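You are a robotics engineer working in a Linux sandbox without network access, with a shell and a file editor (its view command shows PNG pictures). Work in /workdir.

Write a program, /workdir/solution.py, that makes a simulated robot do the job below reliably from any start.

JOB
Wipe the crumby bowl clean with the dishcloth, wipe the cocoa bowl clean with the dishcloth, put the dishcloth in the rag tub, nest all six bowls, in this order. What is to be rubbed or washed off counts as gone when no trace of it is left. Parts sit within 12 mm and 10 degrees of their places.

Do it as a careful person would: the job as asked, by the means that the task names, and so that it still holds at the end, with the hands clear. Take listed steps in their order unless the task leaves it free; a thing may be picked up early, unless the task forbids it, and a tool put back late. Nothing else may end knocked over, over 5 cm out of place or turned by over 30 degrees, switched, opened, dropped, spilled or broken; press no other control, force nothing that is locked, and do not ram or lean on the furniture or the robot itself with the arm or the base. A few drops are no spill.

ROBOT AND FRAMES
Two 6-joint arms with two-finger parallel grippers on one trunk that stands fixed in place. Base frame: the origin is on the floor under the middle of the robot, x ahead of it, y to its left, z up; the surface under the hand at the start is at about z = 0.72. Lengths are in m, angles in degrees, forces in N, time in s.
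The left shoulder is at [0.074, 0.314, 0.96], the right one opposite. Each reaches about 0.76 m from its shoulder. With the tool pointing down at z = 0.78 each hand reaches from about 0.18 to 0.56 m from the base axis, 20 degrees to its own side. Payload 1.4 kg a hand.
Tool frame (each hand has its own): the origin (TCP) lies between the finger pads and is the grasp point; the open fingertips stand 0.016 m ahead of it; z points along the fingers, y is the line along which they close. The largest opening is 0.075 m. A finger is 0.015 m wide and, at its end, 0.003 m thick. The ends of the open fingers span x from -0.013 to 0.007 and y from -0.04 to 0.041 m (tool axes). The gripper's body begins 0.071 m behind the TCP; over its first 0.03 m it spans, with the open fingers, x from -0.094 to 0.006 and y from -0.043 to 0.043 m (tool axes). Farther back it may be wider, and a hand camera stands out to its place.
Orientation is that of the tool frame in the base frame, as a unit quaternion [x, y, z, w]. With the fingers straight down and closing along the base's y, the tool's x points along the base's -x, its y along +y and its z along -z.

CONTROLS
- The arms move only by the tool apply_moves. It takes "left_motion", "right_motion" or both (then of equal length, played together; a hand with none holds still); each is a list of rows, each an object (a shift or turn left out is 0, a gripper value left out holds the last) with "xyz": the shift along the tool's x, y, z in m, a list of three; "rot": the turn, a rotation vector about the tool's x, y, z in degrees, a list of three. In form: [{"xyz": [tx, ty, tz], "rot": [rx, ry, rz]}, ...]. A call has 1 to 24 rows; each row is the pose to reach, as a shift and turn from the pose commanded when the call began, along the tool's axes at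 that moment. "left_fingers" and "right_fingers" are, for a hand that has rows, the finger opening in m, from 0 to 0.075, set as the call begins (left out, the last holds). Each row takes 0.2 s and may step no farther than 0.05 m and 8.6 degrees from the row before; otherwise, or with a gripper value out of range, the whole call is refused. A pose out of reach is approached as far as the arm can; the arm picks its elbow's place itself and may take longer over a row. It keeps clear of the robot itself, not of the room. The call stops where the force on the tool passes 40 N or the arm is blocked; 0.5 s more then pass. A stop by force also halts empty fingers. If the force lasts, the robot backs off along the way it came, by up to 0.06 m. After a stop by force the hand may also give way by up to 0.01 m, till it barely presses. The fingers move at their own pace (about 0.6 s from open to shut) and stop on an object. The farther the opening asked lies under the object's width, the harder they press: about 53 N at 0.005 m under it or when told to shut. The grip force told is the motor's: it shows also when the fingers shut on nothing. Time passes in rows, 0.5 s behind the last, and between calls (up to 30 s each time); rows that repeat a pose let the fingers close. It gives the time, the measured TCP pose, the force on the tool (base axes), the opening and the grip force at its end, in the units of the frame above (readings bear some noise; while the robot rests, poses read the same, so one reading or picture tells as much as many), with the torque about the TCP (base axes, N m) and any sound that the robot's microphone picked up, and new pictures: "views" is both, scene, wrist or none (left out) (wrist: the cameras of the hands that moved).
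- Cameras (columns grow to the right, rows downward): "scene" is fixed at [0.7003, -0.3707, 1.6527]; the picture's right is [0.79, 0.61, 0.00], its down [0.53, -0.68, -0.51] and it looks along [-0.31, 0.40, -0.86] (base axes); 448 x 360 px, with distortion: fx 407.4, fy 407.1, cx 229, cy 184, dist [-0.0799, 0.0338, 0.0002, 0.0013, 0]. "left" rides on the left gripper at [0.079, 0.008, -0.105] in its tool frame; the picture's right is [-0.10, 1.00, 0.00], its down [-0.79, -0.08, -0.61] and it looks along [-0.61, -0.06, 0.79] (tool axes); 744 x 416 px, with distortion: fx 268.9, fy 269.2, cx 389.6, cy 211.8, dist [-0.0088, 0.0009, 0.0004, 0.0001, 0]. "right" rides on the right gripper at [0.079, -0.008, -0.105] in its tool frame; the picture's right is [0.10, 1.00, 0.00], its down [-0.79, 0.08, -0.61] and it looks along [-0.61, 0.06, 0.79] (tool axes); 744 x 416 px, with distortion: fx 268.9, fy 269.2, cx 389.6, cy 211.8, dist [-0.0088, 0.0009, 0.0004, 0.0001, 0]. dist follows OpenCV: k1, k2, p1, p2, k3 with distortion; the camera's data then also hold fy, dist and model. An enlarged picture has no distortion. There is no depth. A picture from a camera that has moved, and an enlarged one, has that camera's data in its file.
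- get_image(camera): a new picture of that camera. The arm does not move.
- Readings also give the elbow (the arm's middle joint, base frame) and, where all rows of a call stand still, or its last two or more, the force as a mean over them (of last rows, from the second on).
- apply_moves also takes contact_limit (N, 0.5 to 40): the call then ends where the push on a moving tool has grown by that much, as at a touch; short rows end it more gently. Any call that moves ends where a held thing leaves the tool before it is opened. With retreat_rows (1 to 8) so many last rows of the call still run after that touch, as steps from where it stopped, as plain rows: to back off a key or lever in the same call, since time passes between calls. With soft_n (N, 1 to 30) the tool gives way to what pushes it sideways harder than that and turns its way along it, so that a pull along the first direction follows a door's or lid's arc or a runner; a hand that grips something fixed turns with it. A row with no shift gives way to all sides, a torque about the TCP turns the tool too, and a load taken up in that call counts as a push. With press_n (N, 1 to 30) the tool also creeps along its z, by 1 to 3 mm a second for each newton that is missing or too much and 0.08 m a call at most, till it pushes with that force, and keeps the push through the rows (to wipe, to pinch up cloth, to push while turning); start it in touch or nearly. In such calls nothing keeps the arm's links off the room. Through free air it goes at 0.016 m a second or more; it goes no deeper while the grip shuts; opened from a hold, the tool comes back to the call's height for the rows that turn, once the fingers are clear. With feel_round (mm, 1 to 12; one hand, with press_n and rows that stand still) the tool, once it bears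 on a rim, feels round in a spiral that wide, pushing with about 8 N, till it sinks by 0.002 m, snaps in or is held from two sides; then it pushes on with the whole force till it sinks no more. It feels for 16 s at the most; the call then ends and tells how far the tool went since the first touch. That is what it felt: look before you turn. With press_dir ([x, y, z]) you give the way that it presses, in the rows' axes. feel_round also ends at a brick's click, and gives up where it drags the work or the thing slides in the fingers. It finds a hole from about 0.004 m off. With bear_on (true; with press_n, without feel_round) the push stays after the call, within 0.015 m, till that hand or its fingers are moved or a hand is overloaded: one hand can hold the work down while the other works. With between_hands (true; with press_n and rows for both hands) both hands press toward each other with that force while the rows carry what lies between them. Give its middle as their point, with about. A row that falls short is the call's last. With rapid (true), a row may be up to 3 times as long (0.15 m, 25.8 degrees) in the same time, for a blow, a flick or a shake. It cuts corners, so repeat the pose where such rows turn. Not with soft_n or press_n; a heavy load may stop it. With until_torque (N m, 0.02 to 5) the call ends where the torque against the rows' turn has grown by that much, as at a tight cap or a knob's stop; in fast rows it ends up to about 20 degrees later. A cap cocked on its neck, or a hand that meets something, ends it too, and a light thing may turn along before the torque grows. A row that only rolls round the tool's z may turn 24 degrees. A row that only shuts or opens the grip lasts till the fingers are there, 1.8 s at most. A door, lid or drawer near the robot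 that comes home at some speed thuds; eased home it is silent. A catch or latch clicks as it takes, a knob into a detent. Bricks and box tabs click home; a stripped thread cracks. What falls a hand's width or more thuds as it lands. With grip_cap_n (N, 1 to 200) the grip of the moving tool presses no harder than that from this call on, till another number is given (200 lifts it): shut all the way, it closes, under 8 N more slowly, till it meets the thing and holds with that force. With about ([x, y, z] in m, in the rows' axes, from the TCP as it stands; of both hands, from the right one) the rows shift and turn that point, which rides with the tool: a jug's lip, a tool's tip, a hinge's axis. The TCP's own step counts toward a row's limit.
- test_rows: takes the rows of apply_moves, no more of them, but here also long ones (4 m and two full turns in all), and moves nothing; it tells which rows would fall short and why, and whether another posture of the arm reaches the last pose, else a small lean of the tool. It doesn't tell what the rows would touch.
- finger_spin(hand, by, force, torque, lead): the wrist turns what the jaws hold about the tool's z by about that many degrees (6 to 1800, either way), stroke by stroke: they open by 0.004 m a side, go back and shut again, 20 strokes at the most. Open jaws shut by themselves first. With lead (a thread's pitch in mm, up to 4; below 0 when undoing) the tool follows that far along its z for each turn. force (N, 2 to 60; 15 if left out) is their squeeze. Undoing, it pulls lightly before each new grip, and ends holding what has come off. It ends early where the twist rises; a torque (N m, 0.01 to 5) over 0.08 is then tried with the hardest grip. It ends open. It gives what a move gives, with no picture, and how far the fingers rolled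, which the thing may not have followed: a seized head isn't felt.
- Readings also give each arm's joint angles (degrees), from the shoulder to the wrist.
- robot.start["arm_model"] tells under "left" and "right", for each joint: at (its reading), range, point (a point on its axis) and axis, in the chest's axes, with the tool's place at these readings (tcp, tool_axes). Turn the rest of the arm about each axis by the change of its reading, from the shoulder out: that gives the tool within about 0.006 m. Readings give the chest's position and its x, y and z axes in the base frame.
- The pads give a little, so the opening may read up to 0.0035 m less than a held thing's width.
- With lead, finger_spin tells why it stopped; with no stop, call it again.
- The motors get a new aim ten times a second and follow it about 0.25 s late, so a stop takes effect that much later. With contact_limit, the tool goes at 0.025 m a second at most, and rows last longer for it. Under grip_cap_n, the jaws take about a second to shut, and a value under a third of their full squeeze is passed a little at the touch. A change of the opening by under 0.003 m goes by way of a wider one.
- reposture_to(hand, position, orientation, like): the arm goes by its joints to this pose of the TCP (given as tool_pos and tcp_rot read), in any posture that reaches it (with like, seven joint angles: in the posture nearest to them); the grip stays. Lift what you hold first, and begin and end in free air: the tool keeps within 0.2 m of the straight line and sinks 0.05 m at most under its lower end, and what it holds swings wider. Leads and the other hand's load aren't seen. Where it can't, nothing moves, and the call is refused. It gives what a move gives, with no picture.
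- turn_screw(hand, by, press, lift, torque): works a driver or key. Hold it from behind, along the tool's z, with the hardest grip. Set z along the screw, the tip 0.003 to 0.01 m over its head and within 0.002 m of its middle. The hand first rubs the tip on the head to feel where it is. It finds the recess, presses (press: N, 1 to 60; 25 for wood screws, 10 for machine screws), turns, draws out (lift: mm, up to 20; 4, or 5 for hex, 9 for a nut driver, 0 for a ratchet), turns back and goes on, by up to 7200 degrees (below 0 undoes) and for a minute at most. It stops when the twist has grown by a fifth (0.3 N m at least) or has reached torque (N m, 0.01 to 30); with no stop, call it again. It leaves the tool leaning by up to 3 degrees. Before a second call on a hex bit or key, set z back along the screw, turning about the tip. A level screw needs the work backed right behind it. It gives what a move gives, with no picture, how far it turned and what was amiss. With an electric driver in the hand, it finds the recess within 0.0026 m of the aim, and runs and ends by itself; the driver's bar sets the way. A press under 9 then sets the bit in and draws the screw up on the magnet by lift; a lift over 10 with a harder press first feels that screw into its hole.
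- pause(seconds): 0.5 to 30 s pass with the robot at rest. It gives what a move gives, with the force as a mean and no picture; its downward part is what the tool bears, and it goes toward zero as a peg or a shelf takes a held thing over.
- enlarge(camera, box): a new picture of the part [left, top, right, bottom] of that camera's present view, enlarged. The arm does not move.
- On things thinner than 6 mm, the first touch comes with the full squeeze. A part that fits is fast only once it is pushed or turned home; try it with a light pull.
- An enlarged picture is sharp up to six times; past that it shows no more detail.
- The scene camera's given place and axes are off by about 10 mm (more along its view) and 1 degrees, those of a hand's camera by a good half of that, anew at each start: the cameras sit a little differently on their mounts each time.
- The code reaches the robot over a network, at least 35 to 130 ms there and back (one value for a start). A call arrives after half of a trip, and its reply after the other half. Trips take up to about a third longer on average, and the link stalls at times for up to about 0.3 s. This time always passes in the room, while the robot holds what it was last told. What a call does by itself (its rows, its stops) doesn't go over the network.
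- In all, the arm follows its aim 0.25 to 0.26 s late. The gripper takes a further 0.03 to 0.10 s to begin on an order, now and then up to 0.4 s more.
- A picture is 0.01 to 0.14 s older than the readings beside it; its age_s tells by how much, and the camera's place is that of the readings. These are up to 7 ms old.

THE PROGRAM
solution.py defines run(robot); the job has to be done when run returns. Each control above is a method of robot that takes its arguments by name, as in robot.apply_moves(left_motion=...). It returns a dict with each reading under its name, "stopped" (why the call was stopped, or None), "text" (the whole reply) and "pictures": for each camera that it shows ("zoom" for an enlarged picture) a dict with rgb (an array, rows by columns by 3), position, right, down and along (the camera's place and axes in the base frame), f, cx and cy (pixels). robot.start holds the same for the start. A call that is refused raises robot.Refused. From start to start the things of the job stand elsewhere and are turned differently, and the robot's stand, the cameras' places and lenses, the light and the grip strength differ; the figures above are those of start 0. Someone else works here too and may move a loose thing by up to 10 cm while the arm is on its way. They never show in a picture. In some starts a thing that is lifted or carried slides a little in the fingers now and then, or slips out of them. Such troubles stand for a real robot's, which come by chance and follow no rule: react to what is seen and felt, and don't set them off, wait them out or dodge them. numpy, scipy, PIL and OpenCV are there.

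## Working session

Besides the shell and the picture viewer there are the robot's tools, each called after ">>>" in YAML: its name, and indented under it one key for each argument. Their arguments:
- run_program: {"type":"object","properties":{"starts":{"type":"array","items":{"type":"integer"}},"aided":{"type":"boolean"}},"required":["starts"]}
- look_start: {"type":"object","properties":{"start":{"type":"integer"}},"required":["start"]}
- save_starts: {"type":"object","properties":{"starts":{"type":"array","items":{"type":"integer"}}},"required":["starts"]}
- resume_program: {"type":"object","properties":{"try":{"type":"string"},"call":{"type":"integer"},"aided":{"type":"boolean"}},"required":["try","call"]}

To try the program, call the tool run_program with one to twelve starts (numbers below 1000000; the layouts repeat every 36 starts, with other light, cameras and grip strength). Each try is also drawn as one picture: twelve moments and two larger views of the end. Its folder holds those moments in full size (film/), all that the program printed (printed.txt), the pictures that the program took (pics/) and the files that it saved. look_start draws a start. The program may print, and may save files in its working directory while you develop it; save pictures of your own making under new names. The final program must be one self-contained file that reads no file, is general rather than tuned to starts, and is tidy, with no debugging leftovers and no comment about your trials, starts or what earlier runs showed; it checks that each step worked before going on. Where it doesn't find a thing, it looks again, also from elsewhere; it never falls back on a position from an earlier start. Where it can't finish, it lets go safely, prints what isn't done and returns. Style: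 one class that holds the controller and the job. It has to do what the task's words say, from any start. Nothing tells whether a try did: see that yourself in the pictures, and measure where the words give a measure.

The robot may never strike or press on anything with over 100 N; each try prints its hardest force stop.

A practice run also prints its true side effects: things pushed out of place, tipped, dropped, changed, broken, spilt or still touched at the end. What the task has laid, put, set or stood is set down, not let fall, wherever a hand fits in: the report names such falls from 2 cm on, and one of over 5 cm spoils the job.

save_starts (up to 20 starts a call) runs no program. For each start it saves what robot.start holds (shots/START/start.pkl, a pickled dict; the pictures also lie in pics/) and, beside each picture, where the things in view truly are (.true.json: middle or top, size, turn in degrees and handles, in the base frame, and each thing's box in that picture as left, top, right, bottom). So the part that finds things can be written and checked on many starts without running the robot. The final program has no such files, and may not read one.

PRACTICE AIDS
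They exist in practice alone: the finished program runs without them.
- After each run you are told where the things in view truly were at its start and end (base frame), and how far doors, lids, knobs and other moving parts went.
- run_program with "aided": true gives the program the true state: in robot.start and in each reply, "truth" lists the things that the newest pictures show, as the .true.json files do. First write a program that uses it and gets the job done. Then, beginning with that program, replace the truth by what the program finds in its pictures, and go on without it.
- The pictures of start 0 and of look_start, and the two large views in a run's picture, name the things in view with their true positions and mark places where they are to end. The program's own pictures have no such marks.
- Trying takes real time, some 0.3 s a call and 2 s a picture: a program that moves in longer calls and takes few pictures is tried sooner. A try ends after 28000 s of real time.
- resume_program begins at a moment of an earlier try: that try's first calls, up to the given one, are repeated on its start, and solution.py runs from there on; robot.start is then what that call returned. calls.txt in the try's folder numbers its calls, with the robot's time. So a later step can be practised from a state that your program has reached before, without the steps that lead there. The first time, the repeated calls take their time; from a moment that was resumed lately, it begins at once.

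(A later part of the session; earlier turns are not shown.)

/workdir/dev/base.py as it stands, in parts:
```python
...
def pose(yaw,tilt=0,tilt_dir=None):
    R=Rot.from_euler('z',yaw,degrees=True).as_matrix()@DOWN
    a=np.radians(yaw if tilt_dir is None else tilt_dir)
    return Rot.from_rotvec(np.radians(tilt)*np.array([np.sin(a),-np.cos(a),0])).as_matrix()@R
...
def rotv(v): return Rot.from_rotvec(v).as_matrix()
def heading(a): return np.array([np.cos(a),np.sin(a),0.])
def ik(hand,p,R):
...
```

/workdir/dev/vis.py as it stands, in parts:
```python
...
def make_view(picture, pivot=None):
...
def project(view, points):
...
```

View /workdir/dev/a.png

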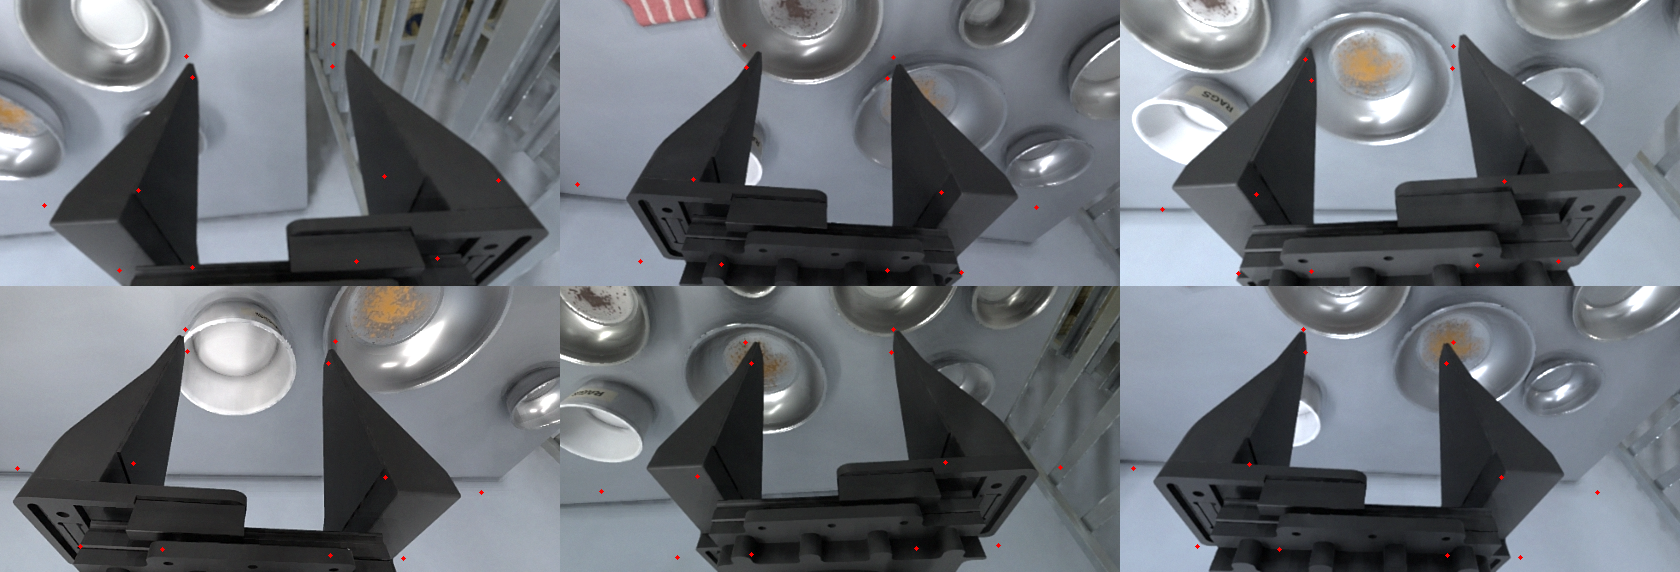

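```bash
cd /workdir; cat >> dev/vis.py <<'E'

def rays(view, pixels):
    k = np.array([[view.f[0], 0, view.centre[0]], [0, view.f[1], view.centre[1]], [0, 0, 1]])
    flat = cv2.undistortPoints(np.asarray(pixels, float).reshape(-1, 1, 2), k, np.asarray(view.dist, float))[:, 0]
    d = np.column_stack([flat, np.ones(len(flat))]) @ view.axes
    return d / np.linalg.norm(d, axis=1, keepdims=True)

def find_tip(grey, near):
    u, v = np.round(near).astype(int)
    patch = cv2.GaussianBlur(grey[v - 35:v + 55, u - 55:u + 55], (0, 0), 0.8)
    dark, light = np.percentile(patch[55:], 12), np.percentile(patch[:45], 60)
    mask = cv2.morphologyEx((patch < dark + 0.42 * (light - dark)).astype(np.uint8), cv2.MORPH_OPEN, np.ones((3, 3)))
    _, labels = cv2.connectedComponents(mask)
    bottom = labels[-1][labels[-1] > 0]
    if not len(bottom):
        return None
    rows, cols = np.nonzero(labels == np.bincount(bottom).argmax())
    top = rows <= rows.min() + 2
    if rows.min() == 0 or np.ptp(cols[top]) > 10:
        return None
    return np.array([u - 55 + cols[top].mean(), v - 35 + rows.min()])
E
cat > dev/t3.py <<'E'
import sys,pickle; sys.path.insert(0,'dev')
from vis import *
def tool(r,h): return np.array(r[h+'_tool_pos']),Rotation.from_quat(r[h+'_tcp_rot']).as_matrix()
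res=[];out=[]
for s in range(36):
  d=pickle.load(open(f'shots/{s}/start.pkl','rb'))
  for h in ('left','right'):
    v=make_view(d['pictures'][h]); p,R=tool(d,h); w=d[h+'_gripper_width']/2+0.0015
    tips=np.array([[0.005,-w,0.016],[0.005,w,0.016]]); g=v.rgb.astype(np.float32).mean(2)
    px=[find_tip(g,u) for u in project(v,p+tips@R.T)]
    if any(q is None for q in px): print(s,h,'none'); continue
    D=rays(v,px)@R; P=[np.eye(3)-np.outer(a,a) for a in D]
    eye=np.linalg.solve(sum(P),sum(a@t for a,t in zip(P,tips))); miss=np.linalg.norm(P[0]@(tips[0]-eye))
    res.append(np.r_[eye-R.T@(v.eye-p),miss])
    for q in px:
        u,vv=q.round().astype(int); im=cv2.resize(np.clip(v.rgb[vv-10:vv+14,u-12:u+12]*1.8,0,255).astype(np.uint8),None,fx=2.5,fy=2.5); cv2.circle(im,(31,26),1,(255,0,0),-1); out.append(im)
res=np.array(res)*1000; print(res.mean(0),res.std(0),np.abs(res).max(0))
out+=[0*out[0]]*(-len(out)%24)
cv2.imwrite('dev/a.png',np.vstack([np.hstack(out[i:i+24]) for i in range(0,len(out),24)])[:,:,::-1])
E
python dev/t3.py
```

```text
6 right none
7 left none
8 left none
24 right none
25 right none
26 left none
27 right none
28 left none
34 left none
34 right none
[-0.61646882 -0.26933272  1.66944714  0.39729609] [5.17154214 4.4148603  6.71514763 0.7059363 ] [18.52343385 10.83924663 20.50196067  4.67857419]
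```

View /workdir/dev/a.png

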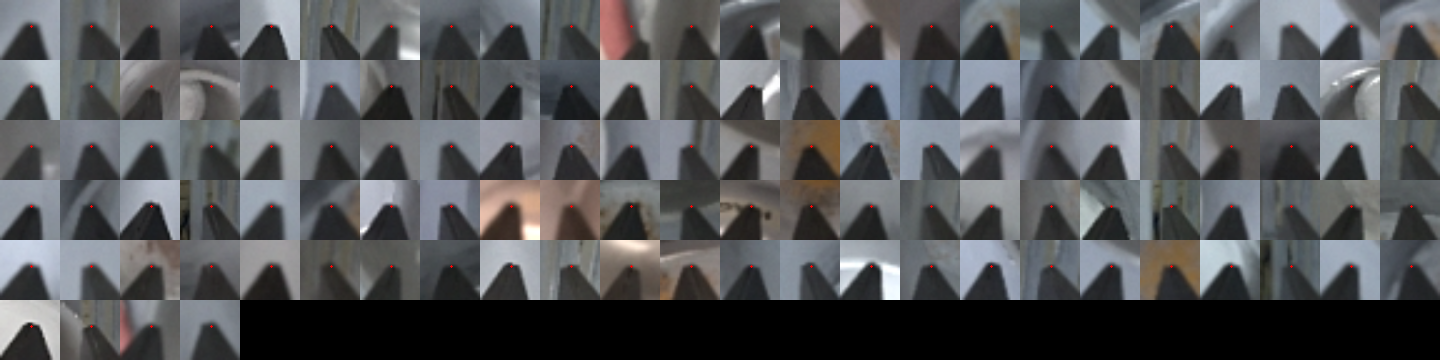

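```bash
cd /workdir; cat > dev/vis.py <<'E'
from types import SimpleNamespace

import cv2
import numpy as np
from scipy.spatial.transform import Rotation

UP = np.array([0.0, 0.0, 1.0])
TABLE = 0.72
BEAD = 0.002
SIZES = {
    "crumby bowl": (0.1105, 0.059), "cocoa bowl": (0.0955, 0.054),
    "large prep bowl": (0.0815, 0.050), "medium prep bowl": (0.0675, 0.046),
    "small prep bowl": (0.0545, 0.041), "tiny prep bowl": (0.0415, 0.036),
    "rag tub": (0.074, 0.075),
}


def turn(vector):
    return Rotation.from_rotvec(vector).as_matrix()


def unit(vector):
    return vector / (np.linalg.norm(vector, axis=-1, keepdims=True) + 1e-12)


def ring(count):
    angle = np.linspace(0, 2 * np.pi, count, endpoint=False)
    return np.column_stack([np.cos(angle), np.sin(angle), np.zeros(count)])


def make_view(picture):
    """A picture with its camera and its field of edges (double-angle form, length 0 to 1)."""
    view = SimpleNamespace(
        rgb=picture["rgb"], eye=np.array(picture["position"], float),
        axes=np.array([picture["right"], picture["down"], picture["along"]], float),
        f=np.array([picture["f"], picture.get("fy", picture["f"])]),
        centre=np.array([picture["cx"], picture["cy"]]),
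        dist=np.array(picture.get("dist", np.zeros(5)), float))
    view.pivot = view.eye
    view.doubt = np.array([0.015, 0.02])
    view.clear = np.zeros(view.rgb.shape[:2], np.uint8)
    view.clear[2:-2, 2:-2] = 1
    grey = np.log(view.rgb.astype(np.float32).mean(axis=2) + 15)
    fine = cv2.GaussianBlur(grey, (0, 0), 0.8) - cv2.GaussianBlur(grey, (0, 0), 3.0)
    gx, gy = cv2.Scharr(fine, -1, 1, 0) / 32, cv2.Scharr(fine, -1, 0, 1) / 32
    power = gx * gx + gy * gy
    local = cv2.GaussianBlur(power, (0, 0), 3.0)
    floor = max(0.006, 2.2 * float(np.sqrt(np.percentile(power, 30))))
    view.edges = np.dstack([gx * gx - gy * gy, 2 * gx * gy]) / (power + 0.6 * local + floor ** 2)[..., None]
    return view


def project(view, points):
    local = (points - view.eye) @ view.axes.T
    depth = np.maximum(local[..., 2], 1e-3)
    x, y = np.clip(local[..., 0] / depth, -2, 2), np.clip(local[..., 1] / depth, -2, 2)
    k1, k2, p1, p2, _ = view.dist
    r2 = x * x + y * y
    gain = 1 + r2 * (k1 + r2 * k2)
    return view.centre + view.f * np.stack([x * gain + 2 * p1 * x * y + p2 * (r2 + 2 * x * x),
                                            y * gain + 2 * p2 * x * y + p1 * (r2 + 2 * y * y)], -1)


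def rays(view, pixels):
    matrix = np.array([[view.f[0], 0, view.centre[0]], [0, view.f[1], view.centre[1]], [0, 0, 1]])
    flat = cv2.undistortPoints(np.asarray(pixels, float).reshape(-1, 1, 2), matrix, view.dist)[:, 0]
    return unit(np.column_stack([flat, np.ones(len(flat))]) @ view.axes)


def sample(image, pixels):
    grid = pixels.reshape(-1, pixels.shape[-2], 2).astype(np.float32)
    parts = [cv2.remap(image, grid[i:i + 30000], None, cv2.INTER_LINEAR) for i in range(0, len(grid), 30000)]
    return np.concatenate(parts).reshape(pixels.shape[:-1] + image.shape[2:])


def tilted(view, points, tilt):
    """Where level-world points lie for a camera whose stated pose is off by this tilt."""
    return (points - view.pivot) @ turn([tilt[0], tilt[1], 0]) + view.pivot


def outline(view, points):
    """Pixels of closed curves and their outward normals in the picture."""
    pixels = project(view, points)
    along = unit(np.roll(pixels, -1, -2) - np.roll(pixels, 1, -2))
    return pixels, np.stack([-along[..., 1], along[..., 0]], -1)


def agreement(edges, pixels, normals):
    field = sample(edges, pixels)
    nx, ny = normals[..., 0], normals[..., 1]
    return field[..., 0] * (nx * nx - ny * ny) + 2 * field[..., 1] * nx * ny


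def fit_rim(view, start, radius, prior, spread):
    """Fits x, y, z of a rolled rim and the camera's tilt to the edges near a first guess."""
    state = np.array(start, float)
    circle = ring(120)
    steps = np.linspace(-1, 1, 15)

    def points(values):
        return tilted(view, values[:3] + circle * (radius - BEAD), values[3:])

    for reach in (3.0, 2.4, 1.8, 1.4, 1.0, 0.8, 0.8, 0.8):
        rim = points(state)
        pixels, normals = outline(view, rim)
        across = unit(np.cross(np.roll(rim, -1, 0) - np.roll(rim, 1, 0), rim - view.eye))
        bead = np.abs(((project(view, rim + BEAD * across) - pixels) * normals).sum(1))[:, None]
        bead = np.maximum(bead, 1.0)
        shifts = steps * reach * np.maximum(bead, 1.4)
        outer, inner = (np.maximum(agreement(view.edges, pixels[:, None] + (shifts + side * bead)[..., None]
                                             * normals[:, None], normals[:, None]), 0) for side in (1, -1))
        seen = sample(view.clear, pixels[None])[0] > 0
        match = (0.6 * outer + 0.4 * inner) * seen[:, None]
        weight = match ** 4 * np.exp(-steps ** 2)
        miss = (weight * shifts).sum(1) / (weight.sum(1) + 1e-9)
        trust = (match.max(1) / shifts[:, -1]) ** 2
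        slope = np.column_stack([((project(view, points(state + 1e-4 * axis)) - pixels) * normals).sum(1) / 1e-4
                                 for axis in np.eye(5)])
        state += np.linalg.solve(slope.T @ (trust[:, None] * slope) + np.diag(spread ** -2.0),
                                 slope.T @ (trust * miss) + (prior - state) / spread ** 2)
    support = np.minimum(match[:, 4:11].max(1), 0.5).sum() / 0.5
    score = support / max(seen.sum(), 60) - 0.01 * float((((state - prior) / spread)[2:] ** 2).sum())
    return SimpleNamespace(centre=state[:3], tilt=state[3:], score=score, seen=seen.mean())


def find_rims(view, radius, near, span, tilt=(0, 0), doubt=None, count=6):
    """Best fits, best first, for a rim of this radius within span of a guessed centre."""
    height_doubt, tilt_doubt = view.doubt if doubt is None else doubt
    distance = np.linalg.norm(near - view.eye)
    step = float(np.clip(distance * 0.015, 0.003, 0.005))
    xs, ys = (np.arange(-half, half + step, step) for half in np.broadcast_to(span, 2))
    scale_doubt = height_doubt + tilt_doubt * np.linalg.norm((near - view.pivot)[:2])
    layers = int(np.clip(round(1.5 * scale_doubt * radius / (view.eye[2] - near[2]) / step), 0, 4))
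    depths = np.arange(-layers, layers + 1) * step / radius
    flat = near + np.stack(np.meshgrid(xs, ys, [0.0], indexing="ij"), -1)[:, :, 0]
    centres = flat[:, :, None] + depths[:, None] * (flat - view.eye)[:, :, None]
    blur = max(0.8, 0.55 * step * view.f[0] / distance)
    edges = cv2.GaussianBlur(view.edges * view.clear[..., None], (0, 0), blur)
    scores = np.zeros(centres.shape[:3], np.float32)
    for i, row in enumerate(centres):
        pixels, normals = outline(view, tilted(view, row[..., None, :] + ring(40) * (radius - BEAD), tilt))
        seen = sample(view.clear, pixels) > 0
        scores[i] = (agreement(edges, pixels, normals) * seen).sum(-1) / np.maximum(seen.sum(-1), 26)
    best = scores.max(2)
    peaks = np.argwhere(best >= cv2.dilate(best, np.ones((3, 3))))
    peaks = sorted(map(tuple, peaks), key=lambda at: -best[at])[:count]
    spread = np.array([0.2, 0.2, height_doubt, tilt_doubt, tilt_doubt])
    fits = [fit_rim(view, np.r_[centres[at][scores[at].argmax()], tilt], radius, np.r_[flat[at], tilt], spread)
            for at in peaks]
    return sorted(fits, key=lambda fit: -fit.score)


def find_tip(grey, near):
    """Pixel of the dark fingertip that points up near the expected pixel."""
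    u, v = np.round(near).astype(int)
    patch = cv2.GaussianBlur(grey[v - 35:v + 55, u - 55:u + 55], (0, 0), 0.8)
    dark, light = np.percentile(patch[55:], 12), np.percentile(patch[:45], 60)
    mask = (patch < dark + 0.42 * (light - dark)).astype(np.uint8)
    labels = cv2.connectedComponents(cv2.morphologyEx(mask, cv2.MORPH_OPEN, np.ones((3, 3))))[1]
    bottom = labels[-1][labels[-1] > 0]
    if not len(bottom):
        return None
    rows, columns = np.nonzero(labels == np.bincount(bottom).argmax())
    top = rows <= rows.min() + 2
    if rows.min() == 0 or np.ptp(columns[top]) > 10:
        return None
    return np.array([u - 55 + columns[top].mean(), v - 35 + rows.min()])
E
cat > dev/t4.py <<'E'
import sys,pickle,json,time; sys.path.insert(0,'dev')
from vis import *
def truth(s):
    T={}
    for c in ('scene','left','right'):
        for t in json.load(open(f'shots/{s}/pics/000_{c}.true.json'))['things']:
            if 'top' in t and 'tub' in t['name']: T['rag tub']=np.array(t['top'][:2])
            if 'bowl' in t['name']:
                for n,(r,h) in SIZES.items():
                    if abs(t['size'][0]-2*r)<0.003: T[n]=np.array(t['centre'][:2])
            if 'cloth' in t['name']: T['cloth']=np.array(t['centre'][:2])
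    return T
if __name__=='__main__':
  for s in range(36):
    d=pickle.load(open(f'shots/{s}/start.pkl','rb')); v=make_view(d['pictures']['scene']); T=truth(s); t0=time.time(); line=[]
    for n,(r,h) in SIZES.items():
        F=find_rims(v,r,np.array([0.5,0.05,TABLE+h-BEAD]),(0.38,0.6),count=8)
        e=[np.linalg.norm(f.centre[:2]-T[n]) for f in F]
        good=[f.score for f,x in zip(F,e) if x<0.045]; bad=[f.score for f,x in zip(F,e) if x>=0.045]
        line.append(f"{max(good+[0]):.2f}/{max(bad+[0]):.2f}({min(min(e)*1000,99):2.0f})")
    print(s,*line,round(time.time()-t0,1))
E
python dev/t4.py
```

```text
0 0.95/0.59(10) 0.89/0.75(11) 0.90/0.97(15) 0.91/0.88(15) 0.83/0.80(18) 0.85/0.80(27) 0.98/0.88(21) 9.3
1 0.84/0.66(14) 0.88/0.74(22) 0.77/0.97(16) 0.76/0.85(12) 0.00/0.90(99) 0.92/0.70(28) 1.00/0.77(25) 8.5
2 0.89/0.68( 8) 0.85/0.67( 7) 0.75/0.99( 7) 0.89/0.89(11) 0.79/0.89(16) 0.84/0.72( 3) 0.99/0.83( 6) 7.2
3 0.96/0.67( 7) 0.88/0.72( 5) 0.82/0.99( 8) 0.90/0.90( 7) 0.69/0.83(43) 0.72/0.74( 7) 0.97/0.81( 5) 7.4
4 0.89/0.71(20) 0.88/0.77(16) 0.77/1.00( 8) 0.75/0.91(19) 0.00/0.89(99) 0.77/0.64(28) 0.97/0.76(28) 6.9
5 0.93/0.57(11) 0.67/0.82(12) 0.96/0.67( 2) 0.00/0.73(99) 0.53/0.76(21) 0.92/0.91( 2) 0.00/0.93(99) 8.9
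6 0.93/0.71(29) 0.86/0.80(42) 0.95/0.99(35) 0.98/0.87(44) 0.00/0.97(99) 0.88/0.98(39) 0.99/0.93(43) 6.9
7 0.88/0.74(25) 0.88/0.72( 7) 0.00/0.99(99) 0.84/0.88(15) 0.73/0.90(18) 0.77/0.73(11) 0.98/0.72(27) 7.3
8 0.94/0.73(17) 0.85/0.72(14) 0.87/0.98(18) 0.75/0.93(22) 0.73/0.89(20) 0.85/0.68(25) 0.98/0.81(16) 7.2
9 0.90/0.58( 5) 0.91/0.72( 8) 0.79/0.97( 9) 0.86/0.91( 5) 0.78/0.92( 5) 0.87/0.68(12) 0.98/0.77( 9) 7.1
10 0.92/0.68(33) 0.83/0.82(18) 0.85/0.86(20) 0.98/0.88(17) 0.81/0.86(13) 0.74/0.98(17) 0.89/0.87(13) 8.3
11 0.95/0.64( 5) 0.89/0.77(15) 0.94/0.99( 6) 0.95/0.83( 4) 0.98/0.92(29) 0.87/1.00(16) 0.98/0.88(19) 10.1
12 0.94/0.59( 9) 0.75/0.80(25) 0.89/0.98( 2) 0.89/0.90(15) 0.83/0.87(12) 0.71/0.71(33) 0.98/0.84( 5) 10.3
13 0.90/0.75( 5) 0.92/0.67( 9) 0.73/0.97( 6) 0.75/0.89(11) 0.72/0.86( 7) 0.68/0.69(13) 0.99/0.76(15) 10.4
14 0.91/0.58( 5) 0.71/0.68( 4) 0.85/0.98( 4) 0.90/0.91( 8) 0.71/0.88(11) 0.00/0.71(50) 0.98/0.78(12) 8.3
15 0.87/0.83(19) 0.93/0.87(17) 0.00/1.00(99) 0.93/0.87(27) 0.00/0.79(99) 0.00/0.71(99) 0.99/0.83(22) 10.1
16 0.85/0.77(10) 0.86/0.78(11) 0.81/1.00(20) 0.69/0.87(33) 0.64/0.89(39) 0.82/0.66( 9) 0.98/0.80( 9) 9.5
17 0.96/0.77( 5) 0.90/0.76(10) 0.83/1.00(17) 0.86/0.91( 8) 0.82/0.90(30) 0.68/0.69(15) 0.98/0.82( 8) 10.4
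18 0.90/0.90(28) 0.88/0.84(45) 0.97/0.98(33) 0.99/0.90(41) 0.95/0.96(30) 0.87/0.95(43) 0.99/0.96(28) 7.3
19 0.85/0.79( 4) 0.93/0.74( 1) 0.78/0.99(13) 0.79/0.85(23) 0.61/0.90(20) 0.78/0.66(10) 0.99/0.78( 5) 11.6
20 0.78/0.77( 8) 0.93/0.73(13) 0.83/0.98( 1) 0.77/0.85( 4) 0.70/0.87( 4) 0.74/0.67( 8) 1.00/0.84(19) 8.5
21 0.90/0.76( 6) 0.88/0.72( 5) 0.82/0.99( 5) 0.87/0.91( 5) 0.00/0.89(99) 0.75/0.62( 5) 0.97/0.79(12) 7.9
22 0.98/0.71( 8) 0.89/0.86(24) 0.93/0.96(13) 0.95/0.91(16) 0.90/0.90(26) 0.82/0.99(16) 0.97/0.94(14) 5.8Traceback (most recent call last):
  File "/workdir/dev/t4.py", line 18, in <module>
    e=[np.linalg.norm(f.centre[:2]-T[n]) for f in F]
                                   ~^^^
KeyError: 'rag tub'
```

```bash
cd /workdir
python - <<'E'
s=open('dev/vis.py').read()
s=s.replace('''    support = np.minimum(match[:, 4:11].max(1), 0.5).sum() / 0.5
    score = support / max(seen.sum(), 60) - 0.01 * float((((state - prior) / spread)[2:] ** 2).sum())
''','''    band = pixels[:, None] + (np.linspace(-1.3, 1.3, 9) * bead)[..., None] * normals[:, None]
    strength = np.linalg.norm(sample(view.edges, band), axis=-1)
    aligned = np.maximum(agreement(view.edges, band, normals[:, None]) / (strength + 1e-6), 0) ** 8
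    support = np.clip((strength * (1.3 * aligned - 0.3)).mean(1) / 0.25, -1, 1)
    score = (support * seen).sum() / max(seen.sum(), 72) - 0.012 * float((((state - prior) / spread)[2:] ** 2).sum())
''')
s=s.replace('''def find_tip(''','''def hide_gripper(view, position, rotation, opening):
    """Takes the hand's own fingers and body out of the part of the picture that is searched."""
    half = opening / 2
    finger = np.array([[0.008, half - 0.002, 0.017], [0.008, half + 0.006, 0.017], [-0.015, half - 0.002, 0.016],
                       [-0.004, half + 0.032, -0.045], [-0.004, half + 0.038, -0.066],
                       [-0.06, half - 0.002, -0.06], [-0.06, half + 0.035, -0.066]])
    body = np.array([[x, y, -0.06] for x in (-0.006, -0.2) for y in (-0.062, 0.062)])
    for part in (finger, finger * [1, -1, 1], body):
        corners = project(view, position + part @ rotation.T).astype(np.int32)
        cv2.fillConvexPoly(view.clear, cv2.convexHull(corners), 0)


def whiteness(view, fit, radius):
    """How light the duller parts of a vessel's inner wall are, against the table round it."""
    grey = view.rgb.astype(np.float32).mean(axis=2)
    levels = []
    for share, percentile in ((0.88, 25), (1.25, 50)):
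        pixels = project(view, tilted(view, fit.centre + ring(60) * radius * share, fit.tilt))[None]
        seen = sample(view.clear, pixels) > 0
        levels.append(np.percentile(sample(grey, pixels)[seen], percentile) if seen.any() else np.nan)
    return levels[0] / levels[1]


def find_tip(''')
open('dev/vis.py','w').write(s)
E
cat > dev/t5.py <<'E'
import sys,pickle,json,time; sys.path.insert(0,'dev')
from vis import *
from t4 import truth
from multiprocessing import Pool
def tool(r,h): return np.array(r[h+'_tool_pos']),Rotation.from_quat(r[h+'_tcp_rot']).as_matrix()
def calib(v,p,R,w,g):
    tips=np.array([[0.005,-w/2-.0015,0.016],[0.005,w/2+.0015,0.016]])
    px=[find_tip(g,u) for u in project(v,p+tips@R.T)]
    if any(q is None for q in px): return None
    D=rays(v,px)@R; P=[np.eye(3)-np.outer(a,a) for a in D]
    return np.linalg.solve(sum(P),sum(a@t for a,t in zip(P,tips)))
def job(s):
    cv2.setNumThreads(1)
    d=pickle.load(open(f'shots/{s}/start.pkl','rb')); T=truth(s); rows=[]
    for cam in ('scene','left','right'):
        v=make_view(d['pictures'][cam]); near=np.array([0.5,0.05]); span=(0.38,0.6)
        if cam!='scene':
            p,R=tool(d,cam); w=d[cam+'_gripper_width']; e=calib(v,p,R,w,v.rgb.astype(np.float32).mean(2))
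            if e is None: continue
            v.eye=p+R@e; v.pivot=p; v.doubt=np.array([0.007,0.05]); hide_gripper(v,p,R,w); near=v.eye[:2]+[0.2,0]; span=(0.2,0.35)
        for n,(r,h) in SIZES.items():
            for f in find_rims(v,r,np.r_[near,TABLE+h-BEAD],span,count=8):
                e={m:np.linalg.norm(f.centre[:2]-T[m]) for m in T if m!='cloth'}; m=min(e,key=e.get)
                rows.append(dict(s=s,cam=cam,n=n,m=m,e=e[m],score=f.score,seen=f.seen,white=whiteness(v,f,r),c=f.centre,tilt=f.tilt,off=np.linalg.norm((f.centre-v.eye)[:2])/(v.eye[2]-f.centre[2]),notub='rag tub' not in T))
    return rows
if __name__=='__main__':
    with Pool(2) as p: rows=sum(p.map(job,range(36)),[])
    pickle.dump(rows,open('dev/rows.pkl','wb'))
E
export OMP_NUM_THREADS=1 OPENBLAS_NUM_THREADS=1; time python dev/t5.py; cat > dev/t6.py <<'E'
import pickle,numpy as np,sys; sys.path.insert(0,'dev')
from vis import SIZES
rows=[r for r in pickle.load(open('dev/rows.pkl','rb')) if not r['notub']]
q=lambda a:np.round(np.percentile(a,[0,5,25,50,75,95,100]),2) if len(a) else '-'
for sc in (True,False):
    R=[r for r in rows if (r['cam']=='scene')==sc]; print('scene' if sc else 'hand')
    for n in SIZES:
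        best={}
        for r in R:
            if r['n']==n and r['m']==n and r['e']<0.05 and r['score']>best.get((r['s'],r['cam']),{'score':-9})['score']: best[r['s'],r['cam']]=r
        g=list(best.values())
        print(n[:6],len(g),'true',q([r['score'] for r in g]),'white',q([r['white'] for r in g if r['score']>.45]))
    print(' clutter top',np.round(sorted([r['score'] for r in R if r['e']>0.13])[::-1][:12],2))
    W=sorted([r for r in R if r['e']<0.13 and r['n']!=r['m'] and SIZES[r['n']][0]>SIZES[r['m']][0] and 'tub' not in r['n']+r['m']],key=lambda r:-r['score'])[:8]
    print(' too large',[(r['s'],r['n'][:3],r['m'][:3],round(float(r['score']),2)) for r in W])
    G=[r for r in R if r['n']==r['m'] and r['score']>.6 and r['e']<.06]
    print(' err',q([r['e']*1000 for r in G]),'dz',q([(r['c'][2]-.718-SIZES[r['n']][1])*1000 for r in G]),'tilt',q([np.degrees(np.linalg.norm(r['tilt'])) for r in G]))
E
python dev/t6.py
```

```text
scene
crumby 35 true [0.41 0.5  0.63 0.71 0.76 0.84 0.85] white [0.42 0.45 0.62 0.8  0.92 1.09 1.16]
cocoa  35 true [0.29 0.39 0.56 0.64 0.67 0.73 0.74] white [0.5  0.51 0.6  0.75 0.84 1.12 1.29]
large  32 true [0.33 0.35 0.4  0.5  0.67 0.84 0.85] white [0.35 0.37 0.5  0.66 0.83 0.92 0.96]
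medium 34 true [0.33 0.36 0.38 0.52 0.65 0.88 0.93] white [0.33 0.34 0.4  0.75 0.85 1.08 1.11]
small  27 true [0.14 0.15 0.26 0.32 0.48 0.81 0.86] white [0.37 0.4  0.48 0.5  0.59 0.78 0.87]
tiny p 33 true [0.12 0.2  0.32 0.43 0.55 0.68 0.78] white [0.55 0.56 0.71 0.84 0.92 1.2  1.21]
rag tu 34 true [0.58 0.76 0.9  0.93 0.97 0.98 0.98] white [0.76 0.81 0.91 1.1  1.26 1.37 1.4 ]
 clutter top [0.79 0.78 0.75 0.64 0.62 0.59 0.59 0.47 0.45 0.45 0.4  0.37]
 too large [(24, 'lar', 'med', 0.85), (6, 'coc', 'lar', 0.77), (10, 'lar', 'med', 0.74), (11, 'coc', 'lar', 0.71), (5, 'coc', 'lar', 0.7), (34, 'lar', 'med', 0.69), (18, 'lar', 'med', 0.68), (29, 'cru', 'coc', 0.68)]
 err [ 0.81  4.88  9.29 17.16 26.3  43.22 45.98] dz [-18.59 -11.76  -3.34   1.95   8.45  20.98  30.91] tilt [0.02 0.12 0.36 0.52 0.73 1.01 1.49]
hand
crumby 38 true [0.36 0.44 0.65 0.76 0.87 0.93 0.94] white [0.51 0.53 0.65 0.71 0.77 0.85 0.86]
cocoa  37 true [0.8  0.83 0.88 0.91 0.93 0.96 0.97] white [0.48 0.49 0.51 0.54 0.56 0.62 0.68]
large  34 true [0.49 0.61 0.84 0.9  0.93 0.96 1.  ] white [0.46 0.46 0.56 0.64 0.71 0.85 0.91]
medium 11 true [0.32 0.32 0.5  0.55 0.7  0.77 0.8 ] white [0.53 0.57 0.67 0.7  0.77 0.96 1.09]
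small  28 true [0.57 0.66 0.74 0.79 0.85 0.88 0.9 ] white [0.43 0.44 0.54 0.64 0.75 0.83 0.85]
tiny p 38 true [0.48 0.67 0.76 0.81 0.87 0.94 0.98] white [0.48 0.59 0.76 0.86 0.94 1.02 1.05]
rag tu 23 true [0.47 0.59 0.76 0.85 0.9  0.96 0.97] white [0.66 0.9  1.23 1.51 1.54 1.6  1.63]
 clutter top [0.35 0.32 0.32 0.29 0.29 0.27 0.27 0.26 0.25 0.25 0.25 0.25]
 too large [(6, 'coc', 'lar', 0.8), (16, 'coc', 'lar', 0.79), (17, 'coc', 'lar', 0.78), (25, 'coc', 'lar', 0.77), (6, 'cru', 'lar', 0.76), (0, 'coc', 'lar', 0.75), (12, 'coc', 'lar', 0.75), (17, 'cru', 'coc', 0.74)]
 err [ 0.14  2.32  5.84 10.13 16.08 27.89 43.89] dz [-13.94  -6.68  -3.28  -1.39   0.4    2.71   6.8 ] tilt [0.08 0.44 1.12 1.92 3.   4.21 5.95]
real	5m43.679s
user	10m17.787s
sys	0m0.780s
```

```bash
cd /workdir
cat > /tmp/t.py <<'E'
import pickle,numpy as np
for run in ('007_start0','007_start10'):
    log=pickle.load(open(f'runs/{run}/log.pkl','rb')); k=0
    for n,t,kw,r in log:
        if t=='high' and r.get('pictures'): k+=1
        if k in(3,4) and r.get('pictures') and t in('near','down','grip','out') :
            B=sorted([x for x in r['truth'] if 'bowl' in x['name']],key=lambda x:-x['size'][0])[:k+1]
            c=np.array(B[0]['centre']); c[2]=0.749
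            if np.linalg.norm(np.array(B[-1]['centre'])-c)<0.05: print(run,k,t,r['left_gripper_width'],*[f"{np.round((np.array(b['centre'])-c)*1000).astype(int)}t{b['tilt']}" for b in B[1:]])
E
python /tmp/t.py; python - <<'E'
import sys,pickle; sys.path.insert(0,'/workdir/dev')
from vis import *
log=pickle.load(open('/workdir/runs/007_start0/log.pkl','rb')); k=0; out=[]
for n,t,kw,r in log:
    if t=='high' and r.get('pictures'): k+=1
    if k==4 and r.get('pictures') and t in('over','near','down','out'): out.append(np.clip(r['pictures']['left']['rgb'][:330,170:]*1.7,0,255).astype(np.uint8))
cv2.imwrite('/workdir/dev/a.png',np.vstack([np.hstack(out[:2]),np.hstack(out[2:4])])[:,:,::-1])
E
```

```text
007_start0 3 near 0.0056 [ 0 -5  0]t0 [-1 -9  0]t0 [ 3 -1 27]t5
007_start0 3 down 0.0056 [ 0 -5  0]t0 [-1 -8  2]t1 [5 2 9]t3
007_start0 3 grip 0.0157 [ 0 -5  0]t0 [ 0 -8  0]t0 [5 1 3]t3
007_start0 3 out 0.0157 [ 0 -5  0]t0 [-2 -8  0]t0 [4 0 2]t3
007_start0 4 near 0.0061 [ 0 -5  0]t0 [-2 -8  0]t0 [4 0 2]t3 [-1 -2 29]t6
007_start0 4 down 0.0061 [ 0 -5  0]t0 [-2 -8  0]t0 [ 2 -1  4]t5 [ 0 -3  7]t5
007_start0 4 grip 0.016 [ 0 -5  0]t0 [-2 -8  0]t0 [ 2 -3  6]t8 [ 2 -3  7]t6
007_start0 4 out 0.0163 [ 0 -5  0]t0 [-2 -8  0]t0 [-7 -9  0]t0 [-4 -6  0]t0
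007_start10 3 near 0.006 [-4  0  0]t0 [-5 -5  0]t0 [ 4 -2 29]t0
007_start10 3 down 0.006 [-4  0  0]t0 [-5 -5  0]t0 [3 2 5]t0
007_start10 3 grip 0.0159 [-4  0  0]t0 [-5 -4  0]t0 [3 2 2]t3
007_start10 3 out 0.0159 [-4  0  0]t0 [-7 -4  0]t0 [1 2 2]t3
007_start10 4 near 0.007 [-4  0  0]t0 [-7 -4  0]t0 [1 2 2]t3 [-2 -1 23]t4
007_start10 4 down 0.007 [-4  0  0]t0 [-7 -4  0]t0 [0 2 3]t4 [-2 -1  6]t3
007_start10 4 grip 0.0169 [-4  0  0]t0 [-7 -4  0]t0 [-2  0  6]t8 [-3 -2  8]t4
007_start10 4 out 0.0168 [-6 -1  0]t0 [-10  -4   0]t0 [-15  -5   0]t0 [-17  -6   0]t0
```

View /workdir/dev/a.png

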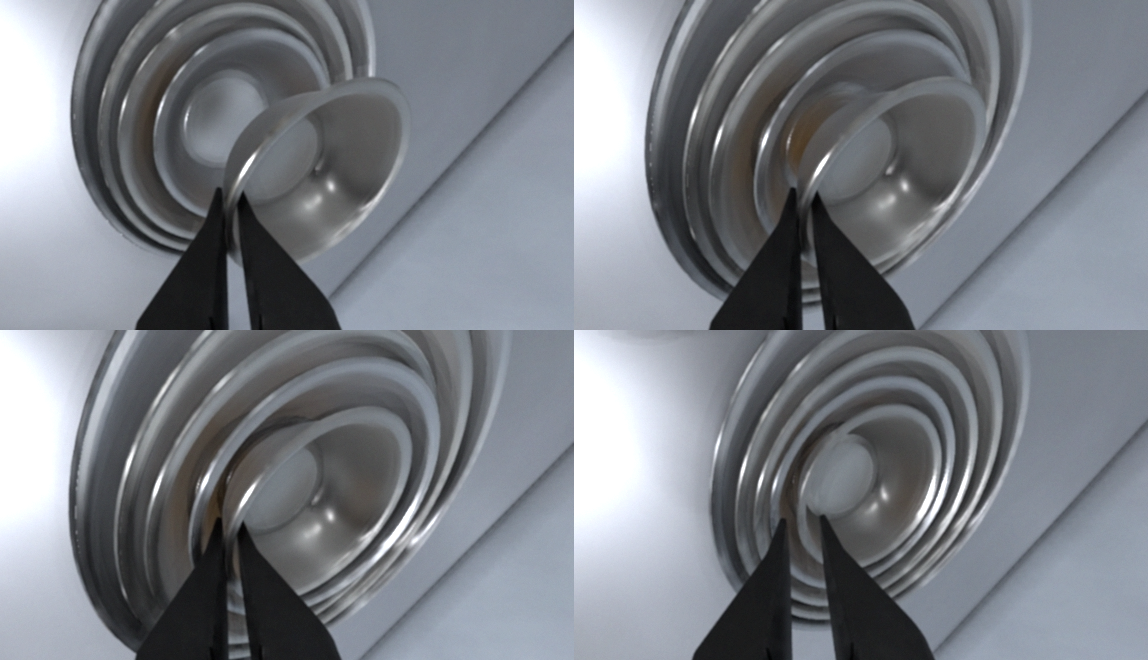

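```bash
cd /workdir
cat > /tmp/t.py <<'E'
import sys,pickle; sys.path.insert(0,'dev')
from base import *
for run,s in (('007_start0',0),('007_start10',10),('007_start2',2)):
  for h in ('left','right'):
    log=pickle.load(open(f'runs/{run}/log.pkl','rb')); d=pickle.load(open(f'shots/{s}/start.pkl','rb'))
    at=lambda r:(np.array(r[h+'_tool_pos']),Rot.from_quat(r[h+'_tcp_rot']).as_matrix())
    p,R=at(d); qm=ik(h,p,R)[0]; D=[]
    for n,t,kw,r in log:
        if n!='apply_moves' or h+'_motion' not in kw: continue
        if r['stopped'] or any('out of reach' in k for k in r): break
        rows=kw[h+'_motion']; P=[(p+R@w['xyz'],R@rotv(np.radians(w.get('rot',[0,0,0])))) for w in rows]
        qc0=ik(h,*(P[-3] if len(P)>2 else (p,R)))[0]; p,R=P[-1]; qc=ik(h,p,R)[0]; q=ik(h,*at(r))[0]
        D.append(np.r_[qc-q,qc-qc0,q-qm,r[h+'_grip_force']>20,(p-at(r)[0])*1000]); qm=q
    D=np.array(D)
    if len(D)<8: continue
    print(run,h,len(D))
    for j in range(6):
        a=D[(D[:,6+j]>.3)&(D[:,12+j]>1),j]; b=D[(D[:,6+j]<-.3)&(D[:,12+j]<-1),j]
        print('  j',j+1,'pos',len(a),np.round([a.mean(),a.std()],2),'neg',len(b),np.round([b.mean(),b.std()],2))
E
python /tmp/t.py 2>/dev/null
```

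```text
007_start0 left 57
  j 1 pos 11 [0.21 0.08] neg 16 [-0.19  0.06]
  j 2 pos 21 [0.75 0.21] neg 16 [-0.95  0.24]
  j 3 pos 14 [0.25 0.32] neg 23 [-0.84  0.25]
  j 4 pos 19 [0.59 0.42] neg 19 [-0.55  0.26]
  j 5 pos 6 [0.75 0.58] neg 4 [-0.98  0.69]
  j 6 pos 12 [0.42 0.09] neg 12 [-0.49  0.14]
007_start10 left 57
  j 1 pos 12 [0.21 0.16] neg 12 [-0.1   0.12]
  j 2 pos 23 [0.63 0.26] neg 16 [-0.9   0.26]
  j 3 pos 15 [0.32 0.26] neg 23 [-0.83  0.39]
  j 4 pos 22 [0.57 0.37] neg 16 [-0.34  0.22]
  j 5 pos 6 [0.31 0.73] neg 7 [-0.83  0.55]
  j 6 pos 11 [0.49 0.2 ] neg 13 [-0.55  0.18]
007_start2 left 18
  j 1 pos 5 [0.22 0.04] neg 4 [-0.29  0.06]
  j 2 pos 8 [1.12 0.43] neg 5 [-0.97  0.19]
  j 3 pos 4 [0.56 0.41] neg 8 [-0.8  0.6]
  j 4 pos 6 [0.61 0.09] neg 6 [-0.    0.54]
  j 5 pos 1 [0.49 0.  ] neg 4 [-0.41  0.07]
  j 6 pos 5 [0.21 0.14] neg 4 [-0.4   0.13]
007_start2 right 16
  j 1 pos 3 [0.33 0.1 ] neg 3 [-0.27  0.19]
  j 2 pos 6 [1.07 0.61] neg 4 [-1.22  0.18]
  j 3 pos 4 [0.84 0.05] neg 7 [-0.72  0.57]
  j 4 pos 6 [0.6  0.65] neg 6 [-0.5   0.65]
  j 5 pos 5 [0.75 0.4 ] neg 3 [-0.6   0.05]
  j 6 pos 3 [0.4  0.17] neg 4 [-0.34  0.19]
```

```bash
cd /workdir; cat > /tmp/t.py <<'E'
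import sys,pickle; sys.path.insert(0,'dev')
from base import *
def fk(hand,q):
    az,j2,j3,j4,swing,roll=q; base=np.array([0.06,0.3 if hand=='left' else -0.3,0.96])
    out=heading(az); side=np.cross(UP,out); pitch=j2+j3+j4-np.pi/2
    sh=base+0.02*out; el=sh+0.264*(np.sin(j2)*out+np.cos(j2)*UP); a=j2+j3-0.2405
    wr=el+0.2522*(np.sin(a)*out+np.cos(a)*UP); fw=np.cos(pitch)*out-np.sin(pitch)*UP; W=wr+0.074*fw
    x0=-np.sin(pitch)*out-np.cos(pitch)*UP; z=fw*np.cos(swing)+side*np.sin(swing); x=rotv(z*roll)@x0
    p=W+0.1663*z+0.044*x
    return p,np.column_stack([x,np.cross(z,x),z]),np.array([base,sh,el,wr,W,W]),np.array([UP,side,side,side,-x0,z])
for run,s in (('007_start0',0),('007_start10',10),('007_start2',2)):
  for h in ('left',):
    log=pickle.load(open(f'runs/{run}/log.pkl','rb')); d=pickle.load(open(f'shots/{s}/start.pkl','rb'))
    at=lambda r:(np.array(r[h+'_tool_pos']),Rot.from_quat(r[h+'_tcp_rot']).as_matrix())
    p=np.array(d[h+'_tool_pos']); R=pose(0); D=[]
    for n,t,kw,r in log:
        if n!='apply_moves' or h+'_motion' not in kw: continue
        if r['stopped'] or any('out of reach' in k for k in r): break
        w=kw[h+'_motion'][-1]; p,R=p+R@w['xyz'],R@rotv(np.radians(w.get('rot',[0,0,0])))
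        qc=ik(h,p,R)[0]; q=ik(h,*at(r))[0]; pp,RR,P,A=fk(h,np.radians(q)); assert np.abs(pp-at(r)[0]).max()<5e-4
        tau=np.cross(A,pp-P)@r[h+'_force']+A@r[h+'_torque']; D.append(np.r_[qc-q,tau])
    D=np.array(D); print(run)
    for j in range(6):
        c=np.polyfit(D[:,6+j],D[:,j],1); print('  j',j+1,'kp',round(-57.3/c[0],1),'bias',round(c[1],2),'res',np.std(D[:,j]-np.polyval(c,D[:,6+j])).round(2),'raw',D[:,j].std().round(2),'tau',np.percentile(D[:,6+j],[10,90]).round(2))
E
python /tmp/t.py
```

```text
007_start0
  j 1 kp 345.4 bias -0.11 res 0.35 raw 0.35 tau [-0.55  0.47]
  j 2 kp 172.0 bias -0.88 res 0.99 raw 1.02 tau [-0.69  1.12]
  j 3 kp 138.8 bias -0.11 res 0.66 raw 0.81 tau [-0.86  2.02]
  j 4 kp -800.9 bias 0.93 res 0.72 raw 0.73 tau [-0.47  1.36]
  j 5 kp 42.4 bias -1.32 res 0.87 raw 0.9 tau [-0.17  0.25]
  j 6 kp 29.5 bias 0.1 res 0.54 raw 0.57 tau [-0.09  0.17]
007_start10
  j 1 kp 519.7 bias -0.22 res 0.31 raw 0.32 tau [-0.55  0.45]
  j 2 kp 100.8 bias -0.73 res 0.72 raw 0.87 tau [-0.78  1.35]
  j 3 kp 187.9 bias 0.39 res 0.39 raw 0.55 tau [-1.07  2.41]
  j 4 kp -353.8 bias -0.32 res 0.62 raw 0.63 tau [-0.67  1.46]
  j 5 kp 27.8 bias -0.44 res 0.85 raw 0.92 tau [-0.2   0.26]
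  j 6 kp 27.7 bias 0.12 res 0.48 raw 0.51 tau [-0.09  0.11]
007_start2
  j 1 kp 224.3 bias -0.01 res 0.27 raw 0.28 tau [-0.68  0.23]
  j 2 kp 332.8 bias 0.32 res 0.88 raw 0.89 tau [-0.84  1.05]
  j 3 kp 142.0 bias -0.23 res 0.55 raw 0.79 tau [-1.06  2.43]
  j 4 kp -360.9 bias 0.47 res 0.49 raw 0.52 tau [-0.7   1.86]
  j 5 kp 123.7 bias -0.63 res 0.45 raw 0.45 tau [-0.25  0.15]
  j 6 kp 59.7 bias -0.01 res 0.28 raw 0.33 tau [-0.08  0.26]
```

```bash
cd /workdir
cat > /tmp/t.py <<'E'
import sys,pickle; sys.path.insert(0,'dev')
from vis import *
out=[]
for s in (9,7,29):
    d=pickle.load(open(f'shots/{s}/start.pkl','rb')); v=make_view(d['pictures']['scene']); im=np.clip((v.rgb/255.)**.5*300,0,255).astype(np.uint8).copy()
    for z,col in ((0.89,(255,0,0)),(0.83,(0,255,0))):
        for x in (0.10,0.15):
            for y in np.arange(-0.4,0.41,0.05): cv2.circle(im,tuple(project(v,np.array([x,y,z])).round().astype(int)),1,col,-1)
    out.append(cv2.resize(im[:,:260],None,fx=1.7,fy=1.7))
cv2.imwrite('dev/a.png',np.hstack(out)[:,:,::-1])
E
python /tmp/t.py
```

```text
(no output)
```

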